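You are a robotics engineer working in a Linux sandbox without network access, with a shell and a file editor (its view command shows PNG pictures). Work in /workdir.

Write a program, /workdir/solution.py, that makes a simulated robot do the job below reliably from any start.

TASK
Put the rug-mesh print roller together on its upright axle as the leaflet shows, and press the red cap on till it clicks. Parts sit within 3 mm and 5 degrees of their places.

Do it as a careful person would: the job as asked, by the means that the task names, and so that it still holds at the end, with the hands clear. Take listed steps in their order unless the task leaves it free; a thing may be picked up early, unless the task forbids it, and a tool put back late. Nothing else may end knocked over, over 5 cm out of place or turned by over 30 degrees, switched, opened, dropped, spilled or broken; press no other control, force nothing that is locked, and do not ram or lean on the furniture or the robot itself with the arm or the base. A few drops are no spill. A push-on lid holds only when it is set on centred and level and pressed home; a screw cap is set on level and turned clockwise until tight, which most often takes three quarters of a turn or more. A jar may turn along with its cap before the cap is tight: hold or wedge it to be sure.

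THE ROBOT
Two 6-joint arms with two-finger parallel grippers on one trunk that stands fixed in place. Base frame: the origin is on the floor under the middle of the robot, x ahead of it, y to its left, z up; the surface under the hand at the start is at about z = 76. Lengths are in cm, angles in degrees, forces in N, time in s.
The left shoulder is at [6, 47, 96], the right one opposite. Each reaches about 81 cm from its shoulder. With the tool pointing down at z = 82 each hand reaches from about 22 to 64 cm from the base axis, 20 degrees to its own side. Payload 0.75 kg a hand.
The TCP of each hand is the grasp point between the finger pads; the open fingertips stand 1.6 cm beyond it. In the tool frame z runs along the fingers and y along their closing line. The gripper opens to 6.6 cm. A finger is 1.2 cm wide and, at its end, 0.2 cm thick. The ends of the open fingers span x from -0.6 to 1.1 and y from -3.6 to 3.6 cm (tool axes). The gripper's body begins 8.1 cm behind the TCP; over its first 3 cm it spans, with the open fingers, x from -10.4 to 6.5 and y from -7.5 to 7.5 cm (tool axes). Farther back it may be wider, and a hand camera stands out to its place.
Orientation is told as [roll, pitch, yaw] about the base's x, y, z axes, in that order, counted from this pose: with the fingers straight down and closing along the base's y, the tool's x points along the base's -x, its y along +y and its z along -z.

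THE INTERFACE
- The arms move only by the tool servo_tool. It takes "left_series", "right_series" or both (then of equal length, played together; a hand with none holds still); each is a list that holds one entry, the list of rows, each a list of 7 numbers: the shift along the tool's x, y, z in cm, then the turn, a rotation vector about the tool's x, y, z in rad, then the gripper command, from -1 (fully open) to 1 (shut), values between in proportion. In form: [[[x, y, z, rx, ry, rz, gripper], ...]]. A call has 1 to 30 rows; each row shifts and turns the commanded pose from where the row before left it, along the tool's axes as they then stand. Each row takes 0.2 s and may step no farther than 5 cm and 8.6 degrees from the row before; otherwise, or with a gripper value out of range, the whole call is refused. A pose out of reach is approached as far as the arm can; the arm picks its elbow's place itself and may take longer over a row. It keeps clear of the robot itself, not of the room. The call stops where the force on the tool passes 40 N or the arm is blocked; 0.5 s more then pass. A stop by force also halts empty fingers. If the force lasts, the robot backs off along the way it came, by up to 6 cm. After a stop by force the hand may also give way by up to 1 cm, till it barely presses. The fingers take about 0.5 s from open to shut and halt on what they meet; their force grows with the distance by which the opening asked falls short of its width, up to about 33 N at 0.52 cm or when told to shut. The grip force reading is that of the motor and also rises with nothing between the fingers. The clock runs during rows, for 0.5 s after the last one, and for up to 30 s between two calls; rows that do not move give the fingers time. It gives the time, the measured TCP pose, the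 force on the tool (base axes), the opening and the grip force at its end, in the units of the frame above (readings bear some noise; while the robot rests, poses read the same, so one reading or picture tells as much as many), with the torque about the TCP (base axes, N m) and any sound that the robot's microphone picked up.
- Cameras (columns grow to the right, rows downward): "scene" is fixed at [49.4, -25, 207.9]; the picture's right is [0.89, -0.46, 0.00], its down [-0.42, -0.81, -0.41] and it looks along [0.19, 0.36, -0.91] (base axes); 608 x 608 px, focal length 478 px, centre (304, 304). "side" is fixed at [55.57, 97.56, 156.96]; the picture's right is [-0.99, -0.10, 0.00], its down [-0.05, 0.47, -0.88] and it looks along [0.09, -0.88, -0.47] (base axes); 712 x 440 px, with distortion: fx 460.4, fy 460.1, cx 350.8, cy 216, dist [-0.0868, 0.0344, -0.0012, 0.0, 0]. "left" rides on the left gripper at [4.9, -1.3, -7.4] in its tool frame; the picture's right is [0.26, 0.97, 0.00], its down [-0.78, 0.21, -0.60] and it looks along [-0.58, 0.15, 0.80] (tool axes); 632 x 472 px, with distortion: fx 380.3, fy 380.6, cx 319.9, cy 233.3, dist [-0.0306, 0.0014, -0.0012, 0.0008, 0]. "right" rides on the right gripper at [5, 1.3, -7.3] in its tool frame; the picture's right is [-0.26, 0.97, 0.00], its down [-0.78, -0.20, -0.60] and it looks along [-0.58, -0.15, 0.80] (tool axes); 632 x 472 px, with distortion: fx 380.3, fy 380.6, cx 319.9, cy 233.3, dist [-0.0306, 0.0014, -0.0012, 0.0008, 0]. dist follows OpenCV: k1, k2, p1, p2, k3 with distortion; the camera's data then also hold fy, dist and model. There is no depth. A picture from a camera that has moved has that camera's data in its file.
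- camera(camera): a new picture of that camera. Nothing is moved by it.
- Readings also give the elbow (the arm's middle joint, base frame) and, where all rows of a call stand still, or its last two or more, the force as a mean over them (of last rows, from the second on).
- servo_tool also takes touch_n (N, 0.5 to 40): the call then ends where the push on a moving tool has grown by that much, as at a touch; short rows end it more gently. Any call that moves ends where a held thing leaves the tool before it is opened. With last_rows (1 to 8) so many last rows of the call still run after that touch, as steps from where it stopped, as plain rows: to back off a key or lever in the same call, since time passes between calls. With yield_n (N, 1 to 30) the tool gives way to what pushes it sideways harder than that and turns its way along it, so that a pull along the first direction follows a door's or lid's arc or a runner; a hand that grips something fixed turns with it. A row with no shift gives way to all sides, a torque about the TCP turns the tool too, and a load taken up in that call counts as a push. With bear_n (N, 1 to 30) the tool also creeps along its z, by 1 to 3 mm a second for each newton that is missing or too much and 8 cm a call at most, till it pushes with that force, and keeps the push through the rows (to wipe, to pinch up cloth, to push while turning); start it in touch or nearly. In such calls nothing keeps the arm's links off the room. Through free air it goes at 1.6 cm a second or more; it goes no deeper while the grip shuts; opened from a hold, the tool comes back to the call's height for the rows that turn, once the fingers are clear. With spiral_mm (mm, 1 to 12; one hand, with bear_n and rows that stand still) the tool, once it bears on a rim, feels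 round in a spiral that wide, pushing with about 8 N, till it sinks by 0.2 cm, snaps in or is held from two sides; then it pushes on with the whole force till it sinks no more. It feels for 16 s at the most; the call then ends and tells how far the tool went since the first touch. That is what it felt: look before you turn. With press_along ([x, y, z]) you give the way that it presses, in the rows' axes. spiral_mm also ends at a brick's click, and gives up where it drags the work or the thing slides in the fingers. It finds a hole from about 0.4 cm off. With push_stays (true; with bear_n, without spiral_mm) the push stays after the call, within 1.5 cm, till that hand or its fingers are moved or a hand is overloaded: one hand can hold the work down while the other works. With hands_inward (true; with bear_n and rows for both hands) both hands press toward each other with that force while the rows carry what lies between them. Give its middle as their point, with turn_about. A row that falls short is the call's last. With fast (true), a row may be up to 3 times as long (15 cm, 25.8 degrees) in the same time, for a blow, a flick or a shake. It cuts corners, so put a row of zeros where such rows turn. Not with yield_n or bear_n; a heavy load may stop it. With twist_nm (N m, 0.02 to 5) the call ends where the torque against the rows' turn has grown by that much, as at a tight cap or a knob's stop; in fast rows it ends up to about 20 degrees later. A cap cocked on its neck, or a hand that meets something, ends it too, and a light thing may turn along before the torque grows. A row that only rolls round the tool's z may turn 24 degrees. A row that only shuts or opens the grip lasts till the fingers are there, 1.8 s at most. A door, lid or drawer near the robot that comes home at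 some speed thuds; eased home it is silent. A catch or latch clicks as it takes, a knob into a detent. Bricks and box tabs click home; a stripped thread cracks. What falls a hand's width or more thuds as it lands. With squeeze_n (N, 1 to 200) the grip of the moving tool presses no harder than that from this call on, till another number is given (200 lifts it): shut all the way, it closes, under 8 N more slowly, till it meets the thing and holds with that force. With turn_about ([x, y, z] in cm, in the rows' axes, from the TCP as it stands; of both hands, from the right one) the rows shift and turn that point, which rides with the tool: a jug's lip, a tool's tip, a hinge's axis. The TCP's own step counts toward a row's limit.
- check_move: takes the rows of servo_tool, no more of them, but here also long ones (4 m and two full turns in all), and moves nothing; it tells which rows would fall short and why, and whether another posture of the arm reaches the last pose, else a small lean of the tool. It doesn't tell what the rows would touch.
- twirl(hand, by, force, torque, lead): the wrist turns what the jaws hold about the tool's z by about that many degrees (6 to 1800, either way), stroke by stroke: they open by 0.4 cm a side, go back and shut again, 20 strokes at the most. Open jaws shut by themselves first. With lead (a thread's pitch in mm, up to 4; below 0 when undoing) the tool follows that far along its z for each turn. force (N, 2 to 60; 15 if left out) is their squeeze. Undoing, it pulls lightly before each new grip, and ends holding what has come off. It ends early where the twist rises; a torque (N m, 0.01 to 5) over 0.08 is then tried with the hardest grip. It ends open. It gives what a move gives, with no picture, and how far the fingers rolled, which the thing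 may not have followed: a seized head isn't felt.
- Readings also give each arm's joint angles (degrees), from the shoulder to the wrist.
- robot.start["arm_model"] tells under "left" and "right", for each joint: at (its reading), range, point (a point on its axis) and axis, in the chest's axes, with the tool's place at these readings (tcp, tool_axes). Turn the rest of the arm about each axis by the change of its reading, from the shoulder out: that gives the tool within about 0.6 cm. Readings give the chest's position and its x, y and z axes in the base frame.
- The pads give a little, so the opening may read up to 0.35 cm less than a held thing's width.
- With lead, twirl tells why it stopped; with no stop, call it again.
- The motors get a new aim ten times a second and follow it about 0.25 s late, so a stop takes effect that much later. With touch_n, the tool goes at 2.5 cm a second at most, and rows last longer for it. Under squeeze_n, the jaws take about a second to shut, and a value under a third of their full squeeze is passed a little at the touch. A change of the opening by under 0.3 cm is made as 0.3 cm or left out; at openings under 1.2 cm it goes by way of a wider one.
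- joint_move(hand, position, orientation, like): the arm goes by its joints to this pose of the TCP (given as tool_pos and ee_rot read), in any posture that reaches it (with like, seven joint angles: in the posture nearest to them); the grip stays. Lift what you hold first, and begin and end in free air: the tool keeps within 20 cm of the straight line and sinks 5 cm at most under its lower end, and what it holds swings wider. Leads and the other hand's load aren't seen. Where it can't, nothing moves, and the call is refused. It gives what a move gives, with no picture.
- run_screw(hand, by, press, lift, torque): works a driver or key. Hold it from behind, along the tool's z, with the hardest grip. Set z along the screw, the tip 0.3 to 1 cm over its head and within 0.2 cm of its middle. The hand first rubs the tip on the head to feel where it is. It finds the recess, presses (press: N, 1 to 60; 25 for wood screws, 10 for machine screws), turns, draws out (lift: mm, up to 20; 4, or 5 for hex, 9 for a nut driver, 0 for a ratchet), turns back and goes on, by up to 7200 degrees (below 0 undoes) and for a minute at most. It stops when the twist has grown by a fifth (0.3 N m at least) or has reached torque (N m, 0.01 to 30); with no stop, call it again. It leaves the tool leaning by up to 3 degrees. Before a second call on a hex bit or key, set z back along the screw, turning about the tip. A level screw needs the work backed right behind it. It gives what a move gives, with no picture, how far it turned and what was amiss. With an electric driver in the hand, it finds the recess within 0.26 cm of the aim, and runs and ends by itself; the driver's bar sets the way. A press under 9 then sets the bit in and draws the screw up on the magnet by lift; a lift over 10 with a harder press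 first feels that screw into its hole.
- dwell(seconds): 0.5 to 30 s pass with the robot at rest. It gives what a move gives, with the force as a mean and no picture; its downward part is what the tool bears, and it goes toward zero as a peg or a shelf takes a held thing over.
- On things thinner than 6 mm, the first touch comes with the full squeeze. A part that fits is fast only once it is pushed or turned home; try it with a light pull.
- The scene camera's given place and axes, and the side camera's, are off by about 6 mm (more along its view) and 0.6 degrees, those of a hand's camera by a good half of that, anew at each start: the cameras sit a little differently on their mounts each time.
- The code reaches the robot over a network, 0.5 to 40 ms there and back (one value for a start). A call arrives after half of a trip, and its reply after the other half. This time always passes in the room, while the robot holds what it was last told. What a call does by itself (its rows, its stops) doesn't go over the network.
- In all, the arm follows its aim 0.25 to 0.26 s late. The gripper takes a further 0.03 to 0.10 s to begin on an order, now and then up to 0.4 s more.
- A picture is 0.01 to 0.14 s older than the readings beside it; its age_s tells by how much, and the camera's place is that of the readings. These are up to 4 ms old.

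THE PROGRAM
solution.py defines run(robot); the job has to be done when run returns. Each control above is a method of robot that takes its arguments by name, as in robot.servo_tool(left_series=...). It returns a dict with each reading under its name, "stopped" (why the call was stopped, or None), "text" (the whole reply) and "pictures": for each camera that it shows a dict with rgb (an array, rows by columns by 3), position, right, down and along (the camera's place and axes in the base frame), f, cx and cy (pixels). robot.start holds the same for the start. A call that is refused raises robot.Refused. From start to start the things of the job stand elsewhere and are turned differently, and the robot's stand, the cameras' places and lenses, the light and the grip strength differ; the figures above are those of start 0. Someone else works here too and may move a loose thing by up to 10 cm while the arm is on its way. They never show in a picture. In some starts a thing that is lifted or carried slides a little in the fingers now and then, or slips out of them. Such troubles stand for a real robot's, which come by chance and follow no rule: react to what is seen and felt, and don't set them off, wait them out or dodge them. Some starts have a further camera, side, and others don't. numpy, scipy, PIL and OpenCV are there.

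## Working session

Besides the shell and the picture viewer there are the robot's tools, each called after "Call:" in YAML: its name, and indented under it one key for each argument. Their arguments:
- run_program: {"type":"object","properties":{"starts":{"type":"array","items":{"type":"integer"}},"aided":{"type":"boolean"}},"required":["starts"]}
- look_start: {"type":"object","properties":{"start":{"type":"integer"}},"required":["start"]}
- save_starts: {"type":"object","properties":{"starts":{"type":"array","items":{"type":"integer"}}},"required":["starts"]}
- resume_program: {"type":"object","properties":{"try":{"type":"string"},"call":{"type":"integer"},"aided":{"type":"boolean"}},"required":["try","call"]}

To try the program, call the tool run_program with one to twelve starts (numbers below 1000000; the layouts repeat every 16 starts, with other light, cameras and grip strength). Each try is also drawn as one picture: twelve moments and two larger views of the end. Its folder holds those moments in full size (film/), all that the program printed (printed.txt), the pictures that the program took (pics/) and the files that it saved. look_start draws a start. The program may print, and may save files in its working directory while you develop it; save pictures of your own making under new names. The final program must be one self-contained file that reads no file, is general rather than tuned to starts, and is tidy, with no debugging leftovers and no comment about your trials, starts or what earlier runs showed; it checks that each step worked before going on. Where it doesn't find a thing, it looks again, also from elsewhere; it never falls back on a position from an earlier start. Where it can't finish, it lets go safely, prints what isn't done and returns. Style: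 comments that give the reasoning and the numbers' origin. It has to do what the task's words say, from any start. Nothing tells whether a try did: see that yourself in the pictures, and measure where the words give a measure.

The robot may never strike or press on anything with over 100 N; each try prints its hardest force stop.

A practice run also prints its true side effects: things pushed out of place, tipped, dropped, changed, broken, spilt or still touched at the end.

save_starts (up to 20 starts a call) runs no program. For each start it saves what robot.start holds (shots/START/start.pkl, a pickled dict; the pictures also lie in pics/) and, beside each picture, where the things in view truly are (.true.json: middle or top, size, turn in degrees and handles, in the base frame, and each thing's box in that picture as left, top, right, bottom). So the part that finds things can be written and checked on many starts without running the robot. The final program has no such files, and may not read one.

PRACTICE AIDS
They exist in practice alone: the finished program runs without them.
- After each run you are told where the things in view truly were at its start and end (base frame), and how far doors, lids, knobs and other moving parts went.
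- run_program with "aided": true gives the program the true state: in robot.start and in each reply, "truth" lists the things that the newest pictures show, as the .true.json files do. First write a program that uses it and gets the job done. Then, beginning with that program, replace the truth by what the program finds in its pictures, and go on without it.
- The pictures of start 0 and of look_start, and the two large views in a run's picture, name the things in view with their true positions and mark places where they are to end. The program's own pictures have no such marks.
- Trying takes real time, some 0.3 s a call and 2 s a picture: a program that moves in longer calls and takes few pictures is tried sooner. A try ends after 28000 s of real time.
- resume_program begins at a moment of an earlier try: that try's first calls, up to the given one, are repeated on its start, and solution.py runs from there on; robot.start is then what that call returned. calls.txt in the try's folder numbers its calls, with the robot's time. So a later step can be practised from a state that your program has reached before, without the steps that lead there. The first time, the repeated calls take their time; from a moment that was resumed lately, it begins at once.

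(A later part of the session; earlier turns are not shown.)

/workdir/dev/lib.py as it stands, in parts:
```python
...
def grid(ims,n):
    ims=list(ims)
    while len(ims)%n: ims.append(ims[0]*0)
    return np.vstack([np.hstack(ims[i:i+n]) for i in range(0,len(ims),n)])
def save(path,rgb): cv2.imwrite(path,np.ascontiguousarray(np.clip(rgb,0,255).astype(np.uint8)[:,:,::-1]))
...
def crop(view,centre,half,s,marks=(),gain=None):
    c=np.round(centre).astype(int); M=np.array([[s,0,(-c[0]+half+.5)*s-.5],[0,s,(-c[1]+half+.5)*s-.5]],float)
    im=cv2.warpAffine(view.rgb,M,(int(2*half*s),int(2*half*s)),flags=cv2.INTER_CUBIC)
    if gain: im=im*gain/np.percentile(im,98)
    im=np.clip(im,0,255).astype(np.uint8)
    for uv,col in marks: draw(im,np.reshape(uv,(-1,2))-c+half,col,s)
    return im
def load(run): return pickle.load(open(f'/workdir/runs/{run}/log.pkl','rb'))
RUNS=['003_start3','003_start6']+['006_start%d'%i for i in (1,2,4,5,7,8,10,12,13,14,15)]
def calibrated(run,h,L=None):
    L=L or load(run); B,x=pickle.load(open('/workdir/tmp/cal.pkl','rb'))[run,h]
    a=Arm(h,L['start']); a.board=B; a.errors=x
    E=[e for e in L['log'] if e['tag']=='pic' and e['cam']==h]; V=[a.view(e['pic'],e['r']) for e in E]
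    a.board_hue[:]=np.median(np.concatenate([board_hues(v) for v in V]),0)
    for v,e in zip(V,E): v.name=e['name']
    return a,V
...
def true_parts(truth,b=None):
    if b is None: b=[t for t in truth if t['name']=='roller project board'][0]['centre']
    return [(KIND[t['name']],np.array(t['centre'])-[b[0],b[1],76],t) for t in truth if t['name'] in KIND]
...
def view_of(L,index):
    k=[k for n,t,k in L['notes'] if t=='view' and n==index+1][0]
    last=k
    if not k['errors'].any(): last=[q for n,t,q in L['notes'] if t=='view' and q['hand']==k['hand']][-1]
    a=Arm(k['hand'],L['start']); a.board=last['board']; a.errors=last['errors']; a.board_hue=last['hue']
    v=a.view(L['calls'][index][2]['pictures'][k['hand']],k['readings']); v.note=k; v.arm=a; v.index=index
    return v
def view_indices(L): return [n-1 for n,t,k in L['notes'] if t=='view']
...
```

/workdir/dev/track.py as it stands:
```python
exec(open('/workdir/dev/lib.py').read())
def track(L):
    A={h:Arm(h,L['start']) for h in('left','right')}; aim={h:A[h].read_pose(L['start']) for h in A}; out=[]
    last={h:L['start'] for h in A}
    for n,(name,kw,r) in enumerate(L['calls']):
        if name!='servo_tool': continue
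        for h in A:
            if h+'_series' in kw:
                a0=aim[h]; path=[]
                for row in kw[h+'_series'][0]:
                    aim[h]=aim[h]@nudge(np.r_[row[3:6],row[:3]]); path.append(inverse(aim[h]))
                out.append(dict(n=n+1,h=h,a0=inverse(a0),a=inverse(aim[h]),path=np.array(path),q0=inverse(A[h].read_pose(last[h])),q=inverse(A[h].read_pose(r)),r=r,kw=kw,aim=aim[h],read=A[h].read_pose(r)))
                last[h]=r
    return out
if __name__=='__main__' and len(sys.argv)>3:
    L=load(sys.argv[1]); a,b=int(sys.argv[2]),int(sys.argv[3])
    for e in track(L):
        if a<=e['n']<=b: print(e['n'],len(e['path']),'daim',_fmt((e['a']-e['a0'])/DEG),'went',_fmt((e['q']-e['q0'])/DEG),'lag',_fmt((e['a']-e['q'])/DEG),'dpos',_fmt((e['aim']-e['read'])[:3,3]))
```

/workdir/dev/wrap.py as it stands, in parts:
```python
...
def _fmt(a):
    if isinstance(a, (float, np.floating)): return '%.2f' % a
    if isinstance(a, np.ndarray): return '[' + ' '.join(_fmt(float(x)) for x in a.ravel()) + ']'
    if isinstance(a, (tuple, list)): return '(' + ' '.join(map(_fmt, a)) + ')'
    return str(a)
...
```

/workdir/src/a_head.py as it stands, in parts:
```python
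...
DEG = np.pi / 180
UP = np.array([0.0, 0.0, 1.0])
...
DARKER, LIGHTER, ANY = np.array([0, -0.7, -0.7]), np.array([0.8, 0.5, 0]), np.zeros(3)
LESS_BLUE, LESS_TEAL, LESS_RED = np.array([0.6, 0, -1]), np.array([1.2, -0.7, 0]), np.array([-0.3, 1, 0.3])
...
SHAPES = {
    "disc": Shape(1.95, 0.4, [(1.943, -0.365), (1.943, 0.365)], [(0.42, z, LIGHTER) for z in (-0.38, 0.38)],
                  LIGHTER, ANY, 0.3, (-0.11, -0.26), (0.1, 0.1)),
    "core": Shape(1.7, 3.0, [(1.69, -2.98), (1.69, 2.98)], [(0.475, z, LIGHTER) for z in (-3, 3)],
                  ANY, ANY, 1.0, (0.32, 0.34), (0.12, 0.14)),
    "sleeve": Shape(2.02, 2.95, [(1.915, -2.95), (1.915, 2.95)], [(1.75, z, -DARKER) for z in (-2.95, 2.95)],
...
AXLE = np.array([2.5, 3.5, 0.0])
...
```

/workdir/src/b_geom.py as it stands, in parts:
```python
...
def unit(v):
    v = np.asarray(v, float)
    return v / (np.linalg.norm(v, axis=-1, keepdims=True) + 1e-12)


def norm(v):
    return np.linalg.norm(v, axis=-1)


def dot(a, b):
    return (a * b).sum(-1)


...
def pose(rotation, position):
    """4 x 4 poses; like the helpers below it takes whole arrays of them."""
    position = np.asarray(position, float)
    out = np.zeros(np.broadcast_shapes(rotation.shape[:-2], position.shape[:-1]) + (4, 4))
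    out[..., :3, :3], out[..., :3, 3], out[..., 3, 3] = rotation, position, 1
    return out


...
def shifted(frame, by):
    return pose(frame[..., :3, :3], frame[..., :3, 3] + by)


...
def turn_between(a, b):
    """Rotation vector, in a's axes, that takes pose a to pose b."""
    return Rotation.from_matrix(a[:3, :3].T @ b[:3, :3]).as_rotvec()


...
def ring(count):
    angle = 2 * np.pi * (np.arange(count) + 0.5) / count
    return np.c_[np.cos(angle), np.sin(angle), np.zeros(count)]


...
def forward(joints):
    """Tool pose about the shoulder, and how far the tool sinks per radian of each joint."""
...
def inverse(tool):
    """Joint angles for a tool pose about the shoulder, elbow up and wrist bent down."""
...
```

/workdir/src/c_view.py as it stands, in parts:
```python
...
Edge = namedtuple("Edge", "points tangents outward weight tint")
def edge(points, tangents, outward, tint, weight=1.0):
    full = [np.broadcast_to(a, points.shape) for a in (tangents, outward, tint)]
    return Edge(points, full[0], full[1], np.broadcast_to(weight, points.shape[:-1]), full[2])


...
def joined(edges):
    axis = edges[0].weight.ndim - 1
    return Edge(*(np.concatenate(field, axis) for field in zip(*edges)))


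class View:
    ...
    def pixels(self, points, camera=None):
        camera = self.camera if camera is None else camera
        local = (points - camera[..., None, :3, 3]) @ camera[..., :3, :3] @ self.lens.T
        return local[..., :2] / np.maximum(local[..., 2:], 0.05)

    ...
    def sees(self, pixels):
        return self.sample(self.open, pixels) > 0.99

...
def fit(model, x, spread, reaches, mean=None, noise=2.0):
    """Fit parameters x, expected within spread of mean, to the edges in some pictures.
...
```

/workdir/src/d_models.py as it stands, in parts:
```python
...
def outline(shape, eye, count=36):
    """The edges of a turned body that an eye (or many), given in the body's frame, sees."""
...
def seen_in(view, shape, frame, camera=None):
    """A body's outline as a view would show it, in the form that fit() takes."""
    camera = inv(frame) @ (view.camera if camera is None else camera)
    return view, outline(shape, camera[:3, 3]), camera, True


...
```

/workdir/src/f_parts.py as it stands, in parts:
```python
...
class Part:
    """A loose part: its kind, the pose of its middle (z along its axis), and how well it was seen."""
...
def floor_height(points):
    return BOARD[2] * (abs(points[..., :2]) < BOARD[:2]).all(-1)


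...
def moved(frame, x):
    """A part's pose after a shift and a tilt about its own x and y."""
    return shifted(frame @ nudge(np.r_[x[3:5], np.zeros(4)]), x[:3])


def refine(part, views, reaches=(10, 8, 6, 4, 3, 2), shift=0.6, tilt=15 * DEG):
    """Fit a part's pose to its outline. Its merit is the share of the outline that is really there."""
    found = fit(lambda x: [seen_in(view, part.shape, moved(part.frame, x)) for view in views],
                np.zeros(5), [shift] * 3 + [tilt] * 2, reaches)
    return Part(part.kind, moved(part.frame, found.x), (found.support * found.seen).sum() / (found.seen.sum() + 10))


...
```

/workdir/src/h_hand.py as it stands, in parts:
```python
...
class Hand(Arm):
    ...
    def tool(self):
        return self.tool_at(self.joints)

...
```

```bash
cd /workdir; cat > /tmp/a.py <<'E'
import sys; sys.argv=sys.argv[:1]
exec(open('/workdir/dev/track.py').read())
def jac(q):
    T=forward(q)[0]; J=[]
    for d in np.eye(6)*1e-5:
        U=forward(q+d)[0]; J.append(np.r_[(U-T)[:3,3]/100,T[:3,:3]@turn_between(T,U)]/1e-5)
    return np.array(J)
L=load('008_start0'); T=track(L); h='left'
for e in T:
    if 40<=e['n']<=64 or 76<=e['n']<=83: print(e['n'],len(e['path']),_fmt((e['aim']-e['read'])[:3,3]),_fmt(turn_between(e['read'],e['aim'])/DEG),_fmt(e['q']/DEG),_fmt(e['a']/DEG))
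E
python /tmp/a.py
```

```text
40 2 [0.25 0.03 0.03] [-0.39 -0.26 0.03] [-41.48 34.87 69.09 5.49 55.12 -13.66] [-41.44 35.11 68.67 6.00 55.13 -13.87]
41 8 [0.21 0.11 1.32] [-0.41 -1.65 0.25] [-39.83 53.28 15.91 -0.09 96.71 -0.04] [-39.76 54.18 11.68 0.30 98.39 0.34]
42 3 [0.20 -0.19 0.10] [-0.46 -0.60 0.47] [-39.98 55.12 17.80 -0.01 93.18 0.02] [-40.16 57.01 13.94 0.50 94.54 0.36]
43 2 [0.17 -0.18 0.07] [-0.49 -0.60 0.37] [-40.12 57.39 16.96 0.01 91.74 -0.02] [-40.32 58.39 14.95 0.54 92.16 0.18]
44 2 [0.47 0.11 0.08] [-0.51 -0.30 0.27] [-40.11 58.20 15.47 -0.02 92.13 0.08] [-39.91 60.31 11.23 0.44 93.96 0.59]
45 2 [0.27 0.14 0.12] [-0.51 -0.30 0.27] [-40.10 58.05 15.77 -0.02 91.98 0.09] [-39.99 59.61 12.46 0.46 93.43 0.50]
46 2 [0.60 -0.69 -0.20] [-0.51 -0.30 0.27] [-40.10 57.98 15.92 -0.02 91.90 0.09] [-40.42 60.74 11.23 0.57 93.53 0.09]
47 2 [0.89 -1.03 -0.04] [-0.51 -0.30 0.27] [-40.10 57.98 15.92 -0.02 91.90 0.09] [-40.49 60.73 11.23 0.58 93.54 0.03]
48 2 [0.77 -1.03 1.39] [-0.51 -1.50 0.27] [-40.11 57.52 19.57 -0.02 89.92 0.09] [-40.56 60.73 11.23 0.60 93.54 -0.04]
49 2 [3.16 -3.24 0.49] [-0.51 -0.40 0.27] [-40.11 57.35 17.15 -0.02 91.41 0.08] [-40.69 61.12 11.23 0.63 93.15 -0.16]
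50 2 [4.40 -4.40 -0.36] [-0.51 -0.60 0.27] [-40.09 57.87 16.45 -0.03 91.78 0.10] [-40.74 62.43 11.23 0.64 91.85 -0.22]
51 2 [4.16 -4.29 -0.28] [-0.51 -0.00 0.27] [-40.11 59.65 14.38 -0.02 91.46 0.08] [-40.82 63.00 11.23 0.66 91.27 -0.31]
52 2 [5.38 -5.42 -0.10] [-0.51 -0.50 0.27] [-40.13 58.88 16.65 -0.02 90.47 0.07] [-40.88 63.55 11.23 0.68 90.73 -0.38]
53 2 [6.54 -6.56 0.25] [-0.51 -0.90 0.27] [-40.10 59.79 16.45 -0.02 90.16 0.10] [-40.95 64.33 11.23 0.70 89.95 -0.45]
54 2 [8.27 -8.19 0.59] [-0.54 -1.30 0.17] [-40.09 60.39 15.60 -0.05 90.81 0.20] [-41.02 64.69 11.23 0.72 89.59 -0.53]
55 2 [8.68 -8.64 0.51] [-0.44 -1.40 0.17] [-40.15 60.95 14.62 0.07 91.33 0.15] [-41.10 64.93 11.23 0.73 89.35 -0.60]
56 2 [8.61 -8.69 0.52] [-0.44 -1.40 0.17] [-40.16 61.10 14.99 0.07 90.81 0.13] [-41.18 65.19 11.23 0.75 89.09 -0.68]
57 2 [8.52 -8.70 0.22] [-0.44 -1.10 0.17] [-40.16 62.18 13.14 0.07 91.28 0.13] [-41.23 65.55 11.23 0.77 88.73 -0.74]
58 2 [8.56 -8.82 -0.88] [-0.44 -0.60 0.17] [-40.17 60.98 15.48 0.07 89.64 0.12] [-41.29 66.39 11.23 0.78 87.89 -0.81]
59 2 [8.76 -8.98 0.60] [-0.44 -1.90 0.17] [-40.26 59.22 25.51 0.09 82.67 0.03] [-41.35 67.99 11.23 0.80 86.29 -0.89]
60 9 [8.77 -8.54 -0.14] [-0.51 -0.30 0.12] [-31.60 6.75 99.55 -23.48 53.64 50.28] [-34.76 30.04 64.73 -19.47 62.66 41.95]
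61 4 [8.80 -8.90 -0.82] [-0.19 -0.09 0.27] [-33.69 15.55 94.85 -21.77 49.76 45.47] [-36.40 41.29 53.68 -17.18 63.26 36.54]
62 3 [8.96 -8.86 -0.91] [-0.53 0.10 -0.00] [-33.65 19.84 80.58 -19.72 59.21 41.72] [-36.22 59.73 11.23 -15.40 86.38 29.79]
63 2 [8.70 -9.02 -0.82] [-0.39 0.11 0.26] [-33.95 21.07 79.00 -19.43 59.34 40.94] [-36.66 59.97 11.23 -15.23 86.04 29.44]
64 2 [8.48 -9.08 -1.45] [0.05 0.61 0.51] [-34.12 22.15 79.59 -19.71 57.04 41.17] [-36.91 61.61 11.23 -15.17 84.40 29.65]
76 2 [9.19 -8.22 -1.64] [-0.23 0.50 -0.02] [-34.51 25.77 83.14 -21.56 50.47 44.48] [-36.18 64.87 13.98 -15.69 78.78 31.96]
77 2 [9.12 -8.35 -1.44] [-0.29 0.30 0.08] [-34.06 26.89 83.33 -22.02 49.59 45.45] [-35.94 66.41 12.51 -15.78 78.78 32.21]
78 2 [8.82 -8.71 -1.25] [-0.29 0.21 0.26] [-34.04 27.74 83.33 -22.22 48.89 45.66] [-36.35 67.56 11.23 -15.62 78.80 31.77]
79 16 [8.99 -8.08 -0.95] [-1.04 -0.18 0.42] [-19.30 40.47 83.24 5.70 32.50 -12.13] [-24.08 72.35 21.66 6.81 62.58 -14.42]
80 3 [9.04 -8.09 -0.83] [-1.04 -0.38 0.42] [-19.30 40.60 83.21 5.64 32.60 -12.08] [-24.08 72.35 21.66 6.81 62.58 -14.42]
81 2 [8.98 -8.02 -1.07] [-1.18 -0.18 0.33] [-19.31 41.49 83.28 5.61 31.43 -12.02] [-24.08 73.16 21.94 6.88 61.49 -14.57]
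82 2 [9.02 -8.03 -1.06] [-1.06 -0.48 0.14] [-19.35 42.68 83.14 5.92 30.69 -12.19] [-24.08 74.14 21.88 6.94 60.58 -14.70]
83 2 [8.87 -8.00 -1.42] [-1.10 0.02 0.06] [-19.33 42.80 83.17 6.06 30.05 -12.21] [-24.08 74.58 21.76 6.96 60.26 -14.74]
```

```bash
cd /workdir; sed -i '/^for e in T:/,$d' /tmp/a.py; cat >> /tmp/a.py <<'E'
E=[e for e in T if 82<=e['n']<=92]
off=(E[0]['aim']-E[0]['read'])[:3,3]
tau=np.array([-jac(e['q'])@np.r_[e['r'][h+'_contact_force'],e['r'][h+'_torque']] for e in E]); lag=np.array([inverse(shifted(e['aim'],-off))-e['q'] for e in E])/DEG
print(np.c_[tau,lag].round(2)); print([np.polyfit(lag[:,j],tau[:,j],1)[0].round(2) for j in range(6)])
print(np.array([e['q'] for e in E])/DEG)
E
python /tmp/a.py
```

```text
[[ 0.7   1.56 -0.83  0.19 -0.9   0.04 -0.45 -0.08  0.32  2.66 -0.41 -2.58]
 [ 0.21  2.05 -1.61  0.04 -1.51 -0.05 -0.47  0.28  0.29  2.64 -0.23 -2.69]
 [ 0.48  3.65 -0.29  0.09 -1.03 -0.01 -0.52  0.46  0.65  2.76 -0.16 -2.89]
 [ 0.58  5.19  0.98 -0.01 -0.52 -0.07 -0.45  0.67  0.97  2.33 -0.02 -2.49]
 [-0.64  7.13  2.82 -0.23  0.2  -0.07 -0.49  1.02  1.    2.29  0.19 -2.61]
 [ 0.17  8.13  2.95 -0.17  0.09 -0.11 -0.5   1.39  0.96  2.29  0.38 -2.55]
 [-0.17  8.97  2.98 -0.2  -0.07 -0.09 -0.51  1.79  0.97  2.32  0.37 -2.72]
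 [-0.17 10.77  4.5  -0.27  0.52 -0.11 -0.49  1.99  1.31  2.24  0.32 -2.49]
 [-0.16 11.61  4.   -0.24  0.09 -0.1  -0.52  2.35  1.31  2.46  0.49 -2.84]
 [-0.46 12.98  4.53 -0.32  0.15 -0.11 -0.5   2.71  1.36  2.32  0.57 -2.72]
 [-0.19 14.02  4.61 -0.29  0.03 -0.13 -0.51  2.79  1.94  2.38  0.42 -2.75]]
[np.float64(8.68), np.float64(4.28), np.float64(4.35), np.float64(0.78), np.float64(1.64), np.float64(-0.01)]
[[-19.345  42.683  83.144   5.922  30.688 -12.19 ]
 [-19.329  42.798  83.174   6.065  30.046 -12.214]
 [-19.279  43.08   82.81    6.067  29.515 -12.165]
 [-19.348  43.352  82.481   6.624  28.916 -12.708]
 [-19.311  43.478  82.418   6.791  28.256 -12.735]
 [-19.299  43.599  82.426   6.931  27.626 -12.943]
 [-19.29   43.693  82.36    7.028  27.197 -12.931]
 [-19.309  43.981  81.965   7.254  26.817 -13.319]
 [-19.275  44.121  81.895   7.172  26.223 -13.128]
 [-19.295  44.267  81.77    7.461  25.718 -13.403]
 [-19.288  44.705  81.099   7.543  25.45  -13.542]]
```

```bash
cd /workdir; cat > dev/show.py <<'E'
exec(open('/workdir/dev/lib.py').read())
L=load(sys.argv[1]); ims=[]
for n in sys.argv[2:]:
    r=L['calls'][int(n)-1][2]; im=list(r['pictures'].values())[0]['rgb'].copy()
    im=cv2.resize(im,(632,472)); cv2.putText(im,n,(5,25),0,.8,(255,255,0),2); ims.append(im)
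G=grid(ims,min(len(ims),2 if len(ims)<=4 else 3))
if len(ims)>4: G=cv2.resize(G,None,fx=.75,fy=.75,interpolation=cv2.INTER_AREA)
save('/workdir/tmp/a.png',G)
E
python dev/show.py 007_start3 86 151 186 213 223 246 271 292 327 344 346 356
```

```text
(no output)
```

View /workdir/tmp/a.png

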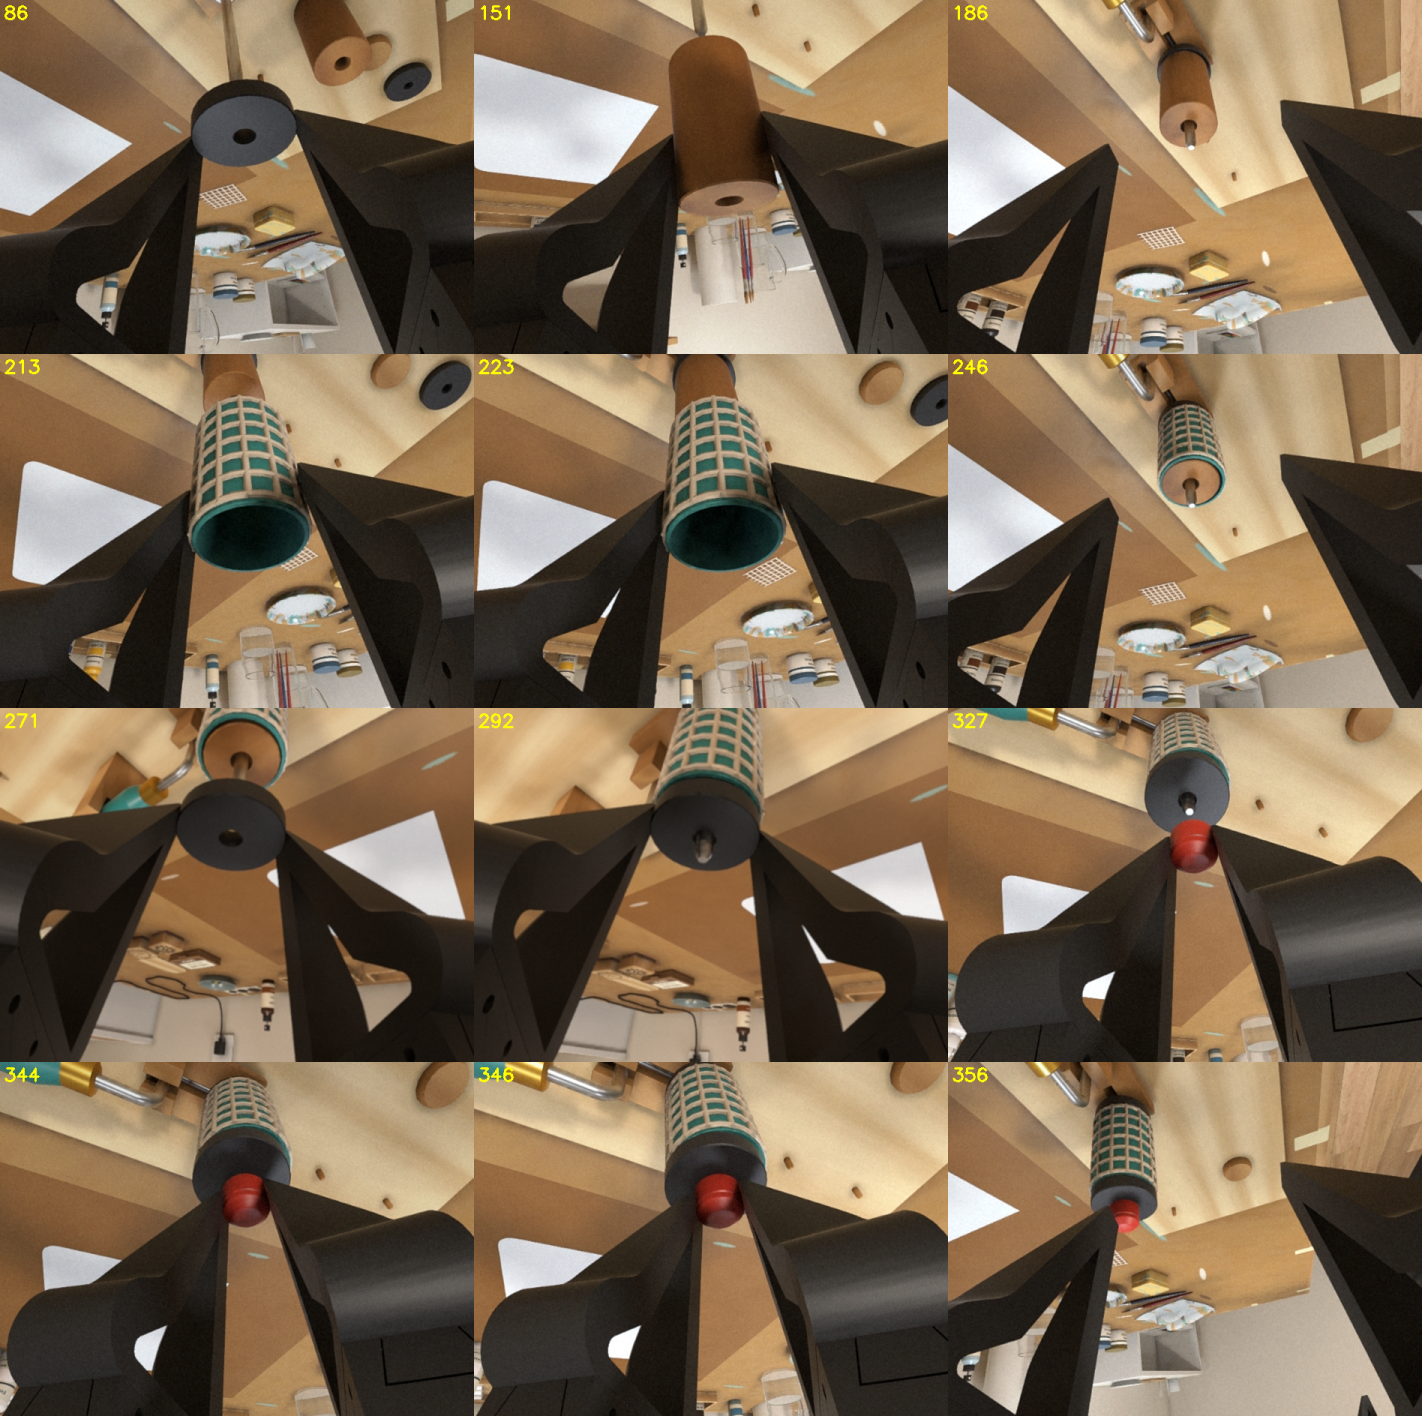

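```bash
cd /workdir; cat > /tmp/a.py <<'E'
exec(open('/workdir/dev/lib.py').read())
L=load('007_start3'); ims=[]
for n in (205,223):
    v=view_of(L,n-1); k,H=view_of(L,222).note['held']; F=v.tool@H
    _,m,cam,_=seen_in(v,SHAPES[k],F); uv=v.pixels(m.points,cam)[m.weight>0]
    ims.append(crop(v,v.pixels(F[None,:3,3])[0]+[0,15],135,2.6,[(uv,(255,0,255)),(uv+[.4,0],(255,0,255)),(uv+[0,.4],(255,0,255))],gain=235))
save('tmp/a.png',np.hstack(ims))
E
python /tmp/a.py
```

```text
(no output)
```

View /workdir/tmp/a.png

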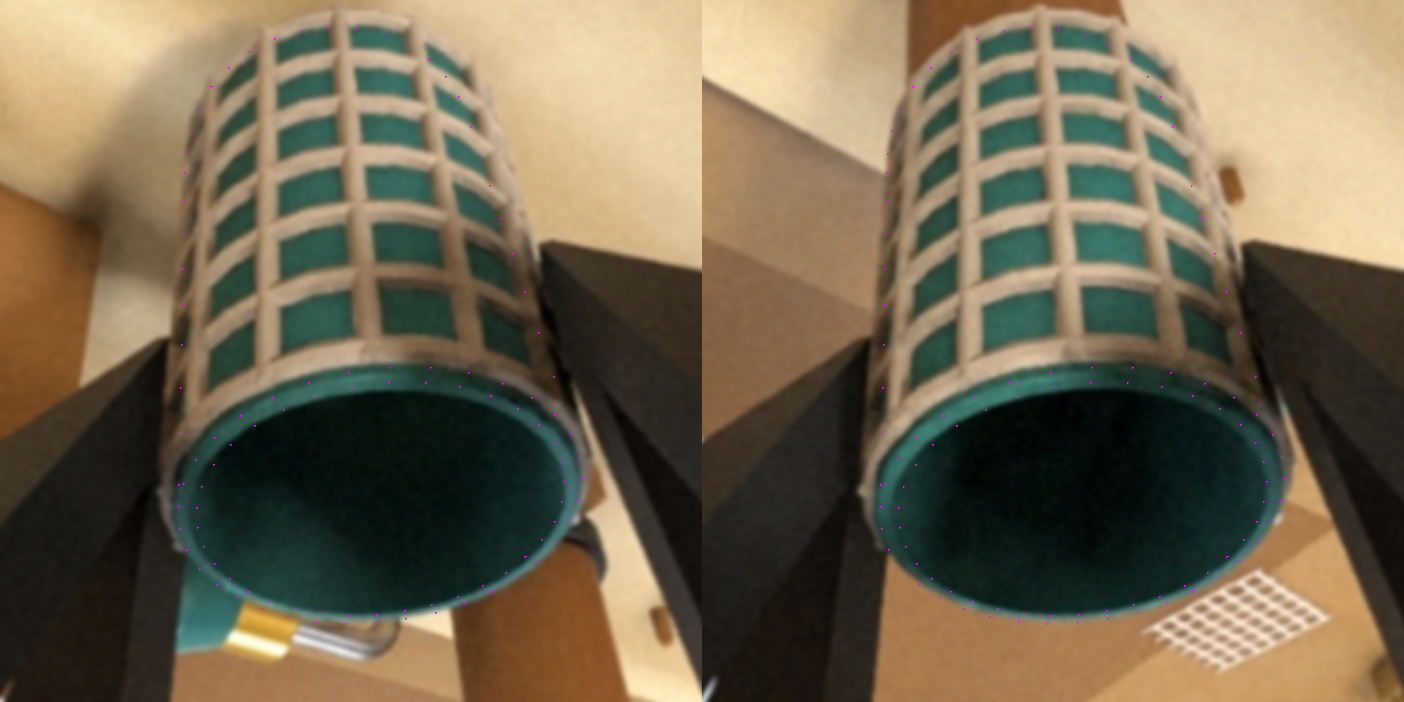

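```bash
cd /workdir; cat > /tmp/a.py <<'E'
exec(open('/workdir/dev/lib.py').read())
L=load('007_start3'); ims=[]
print([n+1 for n in view_indices(L) if 186<n<247])
def sleeve(d,eye,count=36):
    ri,ro,h,rm,pitch,rho,rs=d
    S=SHAPES['sleeve']; e1=outline(S._replace(rims=[(ro,-h),(ro,h)],holes=[(ri,z,-DARKER) for z in(-h,h)]),eye)
    w=e1.weight.copy(); w[72:90]=0
    top=np.sign(eye[2]); w[:72]*=np.sign(e1.points[:72,2])==top; e1=e1._replace(weight=w)
    e2=outline(S._replace(rims=[(rs,-2.6),(rs,2.6)],holes=[],tint=ANY),eye); e2=Edge(*(f[72:] for f in e2))
    rad=ring(24); tan=np.cross(UP,rad); E=[e1,e2]
    for k in range(-3,4):
        c=rm*rad+k*pitch*UP; sight=unit(eye-c); out=unit(np.cross(tan,sight)); front=1.*(dot(unit(sight*[1,1,0]),rad)>0.5)
        for s in (-1,1):
            o=out*np.sign(out[:,2:])*s
            far=(k*s==3) and s!=top
            E.append(edge(c+rho*o,tan,o,ANY if far else -LESS_TEAL,front*(1 if far else .5)))
    return joined(E)
def seen(v,d,F):
    cam=inv(F)@v.camera; return v,sleeve(d,cam[:3,3]),cam,True
H=view_of(L,222).note['held'][1]
d0=np.array([1.77,1.915,2.95,1.97,.9,.1,2.06])
for name,ns in (('hand',(205,213,223)),('stack',(243,246)),('loose',(189,192,195))):
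    ns=[n for n in ns if n-1 in view_indices(L)]
    V=[view_of(L,n-1) for n in ns]
    if name=='hand': fr=lambda v,x: v.tool@moved(H,x)
    elif name=='stack': fr=lambda v,x: moved(pose(np.eye(3),AXLE+6.45*UP),x)
    else: fr=lambda v,x: moved(pose(np.eye(3),[-4.65,-6.75,3.87]),x)
    f=fit(lambda x:[seen(v,x[5:],fr(v,x[:5])) for v in V],np.r_[np.zeros(5),d0],np.r_[[.15]*3,[2*DEG]*2,[.03]*7],[6,4,3,2,2])
    print(name,ns,fr(V[0],f.x[:5])[:3,3] if name!='hand' else moved(H,f.x[:5])[:3,2:].T,f.x[5:],f.support)
    v=V[-1]; F=fr(v,f.x[:5]); _,m,cam,_=seen(v,f.x[5:],F); uv=v.pixels(m.points,cam)[m.weight>0]
    half=135 if name=='hand' else 80
    ims.append(crop(v,v.pixels(F[None,:3,3])[0]+[0,half/9],half,270/half,[(uv+o,(255,0,255)) for o in np.array([[0,0],[1,0],[0,1],[1,1]])*half/270],gain=235))
save('tmp/a.png',np.hstack(ims))
E
python /tmp/a.py
```

```text
[189, 192, 195, 205, 213, 223, 230, 237, 243, 246]
hand [205, 213, 223] [[-0.26  -0.009 -0.966]
 [ 0.045 -0.014  2.154]] [1.772 1.92  2.957 1.986 0.904 0.096 2.046] [0.733 0.795 0.795]
stack [243, 246] [2.353 3.485 6.516] [1.766 1.935 2.951 1.973 0.909 0.094 2.055] [0.885 0.844]
loose [189, 192, 195] [-4.677 -6.754  3.877] [1.764 1.934 2.949 1.978 0.909 0.09  2.029] [0.826 0.851 0.776]
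```

View /workdir/tmp/a.png

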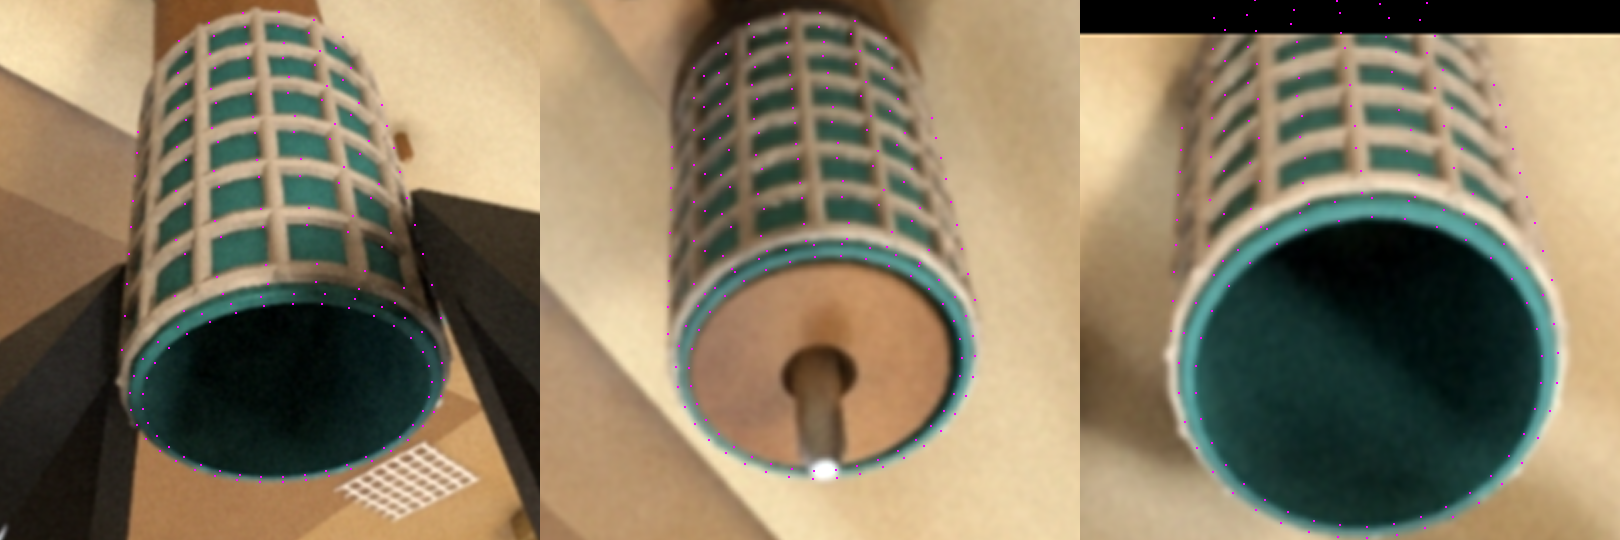

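```bash
cd /workdir; cat > /tmp/a.py <<'E'
exec(open('/workdir/dev/lib.py').read())
L=load('007_start3'); ims=[]
print([n+1 for n in view_indices(L) if 300<n])
for n,m in ((315,None),(324,327),(338,344),(86,97),(271,282),(356,0)):
    v=view_of(L,n-1)
    if m: k,H=view_of(L,m-1).note['held']; F=v.tool@H
    elif m==0: k='cap'; F=refine(Part(k,pose(np.eye(3),AXLE+[.43,.1,11.15])),[v],shift=.1,tilt=.03).frame
    else: k='cap'; F=pose(np.eye(3),[-7.47,-14.75,1.72])
    _,e,cam,_=seen_in(v,SHAPES[k],F); uv=v.pixels(e.points,cam)[e.weight>0]; half=50 if k=='cap' else 90
    ims.append(crop(v,v.pixels(F[None,:3,3])[0],half,225/half,[(uv+o,(0,255,255)) for o in np.array([[0,0],[1,0],[0,1],[1,1]])*half/225],gain=300))
save('tmp/a.png',grid(ims,3))
E
python /tmp/a.py
```

```text
[305, 308, 315, 324, 327, 338, 344, 346, 352, 356]
```

View /workdir/tmp/a.png

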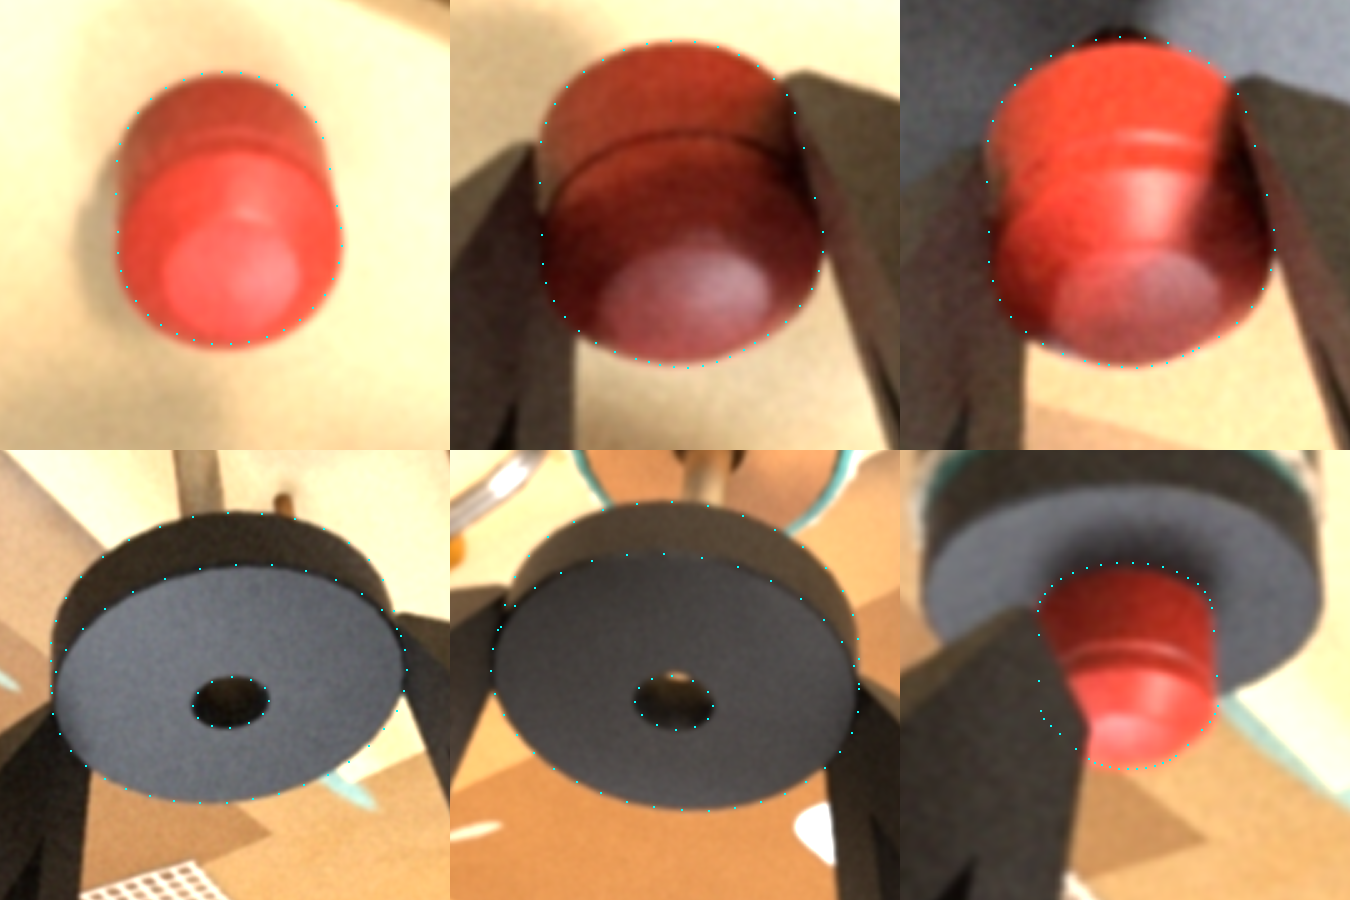

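```bash
cd /workdir; cat > /tmp/a.py <<'E'
exec(open('/workdir/dev/lib.py').read())
def cap(d): return SHAPES['cap']._replace(rims=[(d[0],-.75),(d[1],d[2]),(d[3],d[4])],holes=[(d[3],d[4],ANY)])
d0=np.array([.835,.85,.3,.55,.75]); S=np.r_[[.15]*2,.02,[.05]*5]; R=[]
def go(name,V,c):
    f=fit(lambda x:[seen_in(v,cap(x[3:]),pose(np.eye(3),x[:3])) for v in V],np.r_[c,d0],S,[4,3,2,2],noise=1.)
    print(name,len(V),f.x,f.support); R.append(f.x[3:])
L=load('007_start3'); go('7',[view_of(L,n-1) for n in (305,308,315)],[-7.45,-14.75,1.65])
for run in RUNS[2:]:
  L=load(run); k,c,t=[p for p in true_parts(L['start']['truth']) if p[0]=='cap'][0]
  if t['tilt']: continue
  for h in ('left','right'):
    a,V=calibrated(run,h,L); c[2]=.75+floor_height(c)
    W=[v for v in V if v.sees(v.pixels(c[None])).all() and norm(v.camera[:3,3]-c)<26]
    if len(W)>1: go(run,W,c)
print(np.median(R,0),np.std(R,0))
L=load('007_start3')
for shape in (SHAPES['cap'],cap(np.median(R,0)),cap(R[0])):
  for n in (324,327,338,344,346):
    v=view_of(L,n-1); H=view_of(L,323).note['held'][1]
    f=fit(lambda x:[seen_in(v,shape,v.tool@moved(H,x))],np.zeros(5),[.3,.03,.3,.1,.1],[10,6,4,3,2]); G=moved(H,f.x)
    print(n,(G-H)[:3,3],(G-H)[:3,2]/DEG,f.support,np.sqrt(np.diag(f.covariance)))
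E
python /tmp/a.py
```

```text
7 3 [ -7.414 -14.73    1.662   0.836   0.845   0.342   0.54    0.791] [0.908 0.934 0.89 ]
006_start8 2 [-2.465 -7.335  1.641  0.842  0.849  0.309  0.53   0.734] [0.935 0.925]
006_start10 4 [-1.103  2.189  1.653  0.826  0.847  0.322  0.581  0.784] [0.862 0.896 0.851 0.876]
006_start13 3 [7.404 3.984 1.663 0.808 0.86  0.352 0.511 0.729] [0.94  0.877 0.922]
006_start15 3 [-1.586  5.991  1.652  0.846  0.85   0.306  0.596  0.799] [0.922 0.907 0.95 ]
[0.836 0.849 0.322 0.54  0.784] [0.014 0.005 0.018 0.032 0.029]
324 [ 0.054 -0.002  0.063] [ 3.611  1.144 -0.806] [0.871] [0.072 0.022 0.125 0.066 0.074]
327 [ 0.044 -0.007  0.114] [ 4.159  1.526 -0.9  ] [0.88] [0.068 0.023 0.115 0.067 0.067]
338 [ 0.133  0.005 -0.008] [ 2.987 -0.692 -0.69 ] [0.771] [0.076 0.023 0.128 0.072 0.077]
344 [0.091 0.014 0.056] [ 2.802 -3.137 -0.568] [0.728] [0.081 0.022 0.134 0.067 0.08 ]
346 [ 0.174  0.001 -0.112] [-1.234 -0.333  0.337] [0.851] [0.064 0.022 0.114 0.07  0.086]
324 [-0.062 -0.019  0.346] [ 0.467 -1.425 -0.101] [0.649] [0.061 0.022 0.111 0.038 0.038]
327 [-0.064 -0.017  0.384] [ 2.938  0.709 -0.68 ] [0.642] [0.062 0.022 0.113 0.043 0.037]
338 [0.045 0.003 0.259] [ 0.589 -0.424 -0.149] [0.702] [0.057 0.022 0.101 0.04  0.039]
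344 [ 0.031 -0.013  0.278] [-0.287  0.657  0.08 ] [0.749] [0.055 0.02  0.1   0.038 0.039]
346 [ 0.048 -0.014  0.2  ] [-4.267  1.057  1.302] [0.839] [0.051 0.019 0.09  0.034 0.037]
324 [-0.059 -0.017  0.337] [ 0.734 -1.11  -0.175] [0.64] [0.062 0.022 0.114 0.037 0.038]
327 [-0.06  -0.017  0.376] [ 3.313  0.776 -0.754] [0.669] [0.062 0.022 0.112 0.041 0.037]
338 [ 0.042 -0.003  0.278] [-0.382 -2.532  0.159] [0.69] [0.058 0.023 0.102 0.036 0.039]
344 [ 0.013 -0.009  0.315] [-0.085  0.24   0.023] [0.759] [0.055 0.02  0.1   0.039 0.039]
346 [ 0.04  -0.02   0.224] [-4.997  0.422  1.551] [0.838] [0.051 0.019 0.09  0.034 0.034]
```

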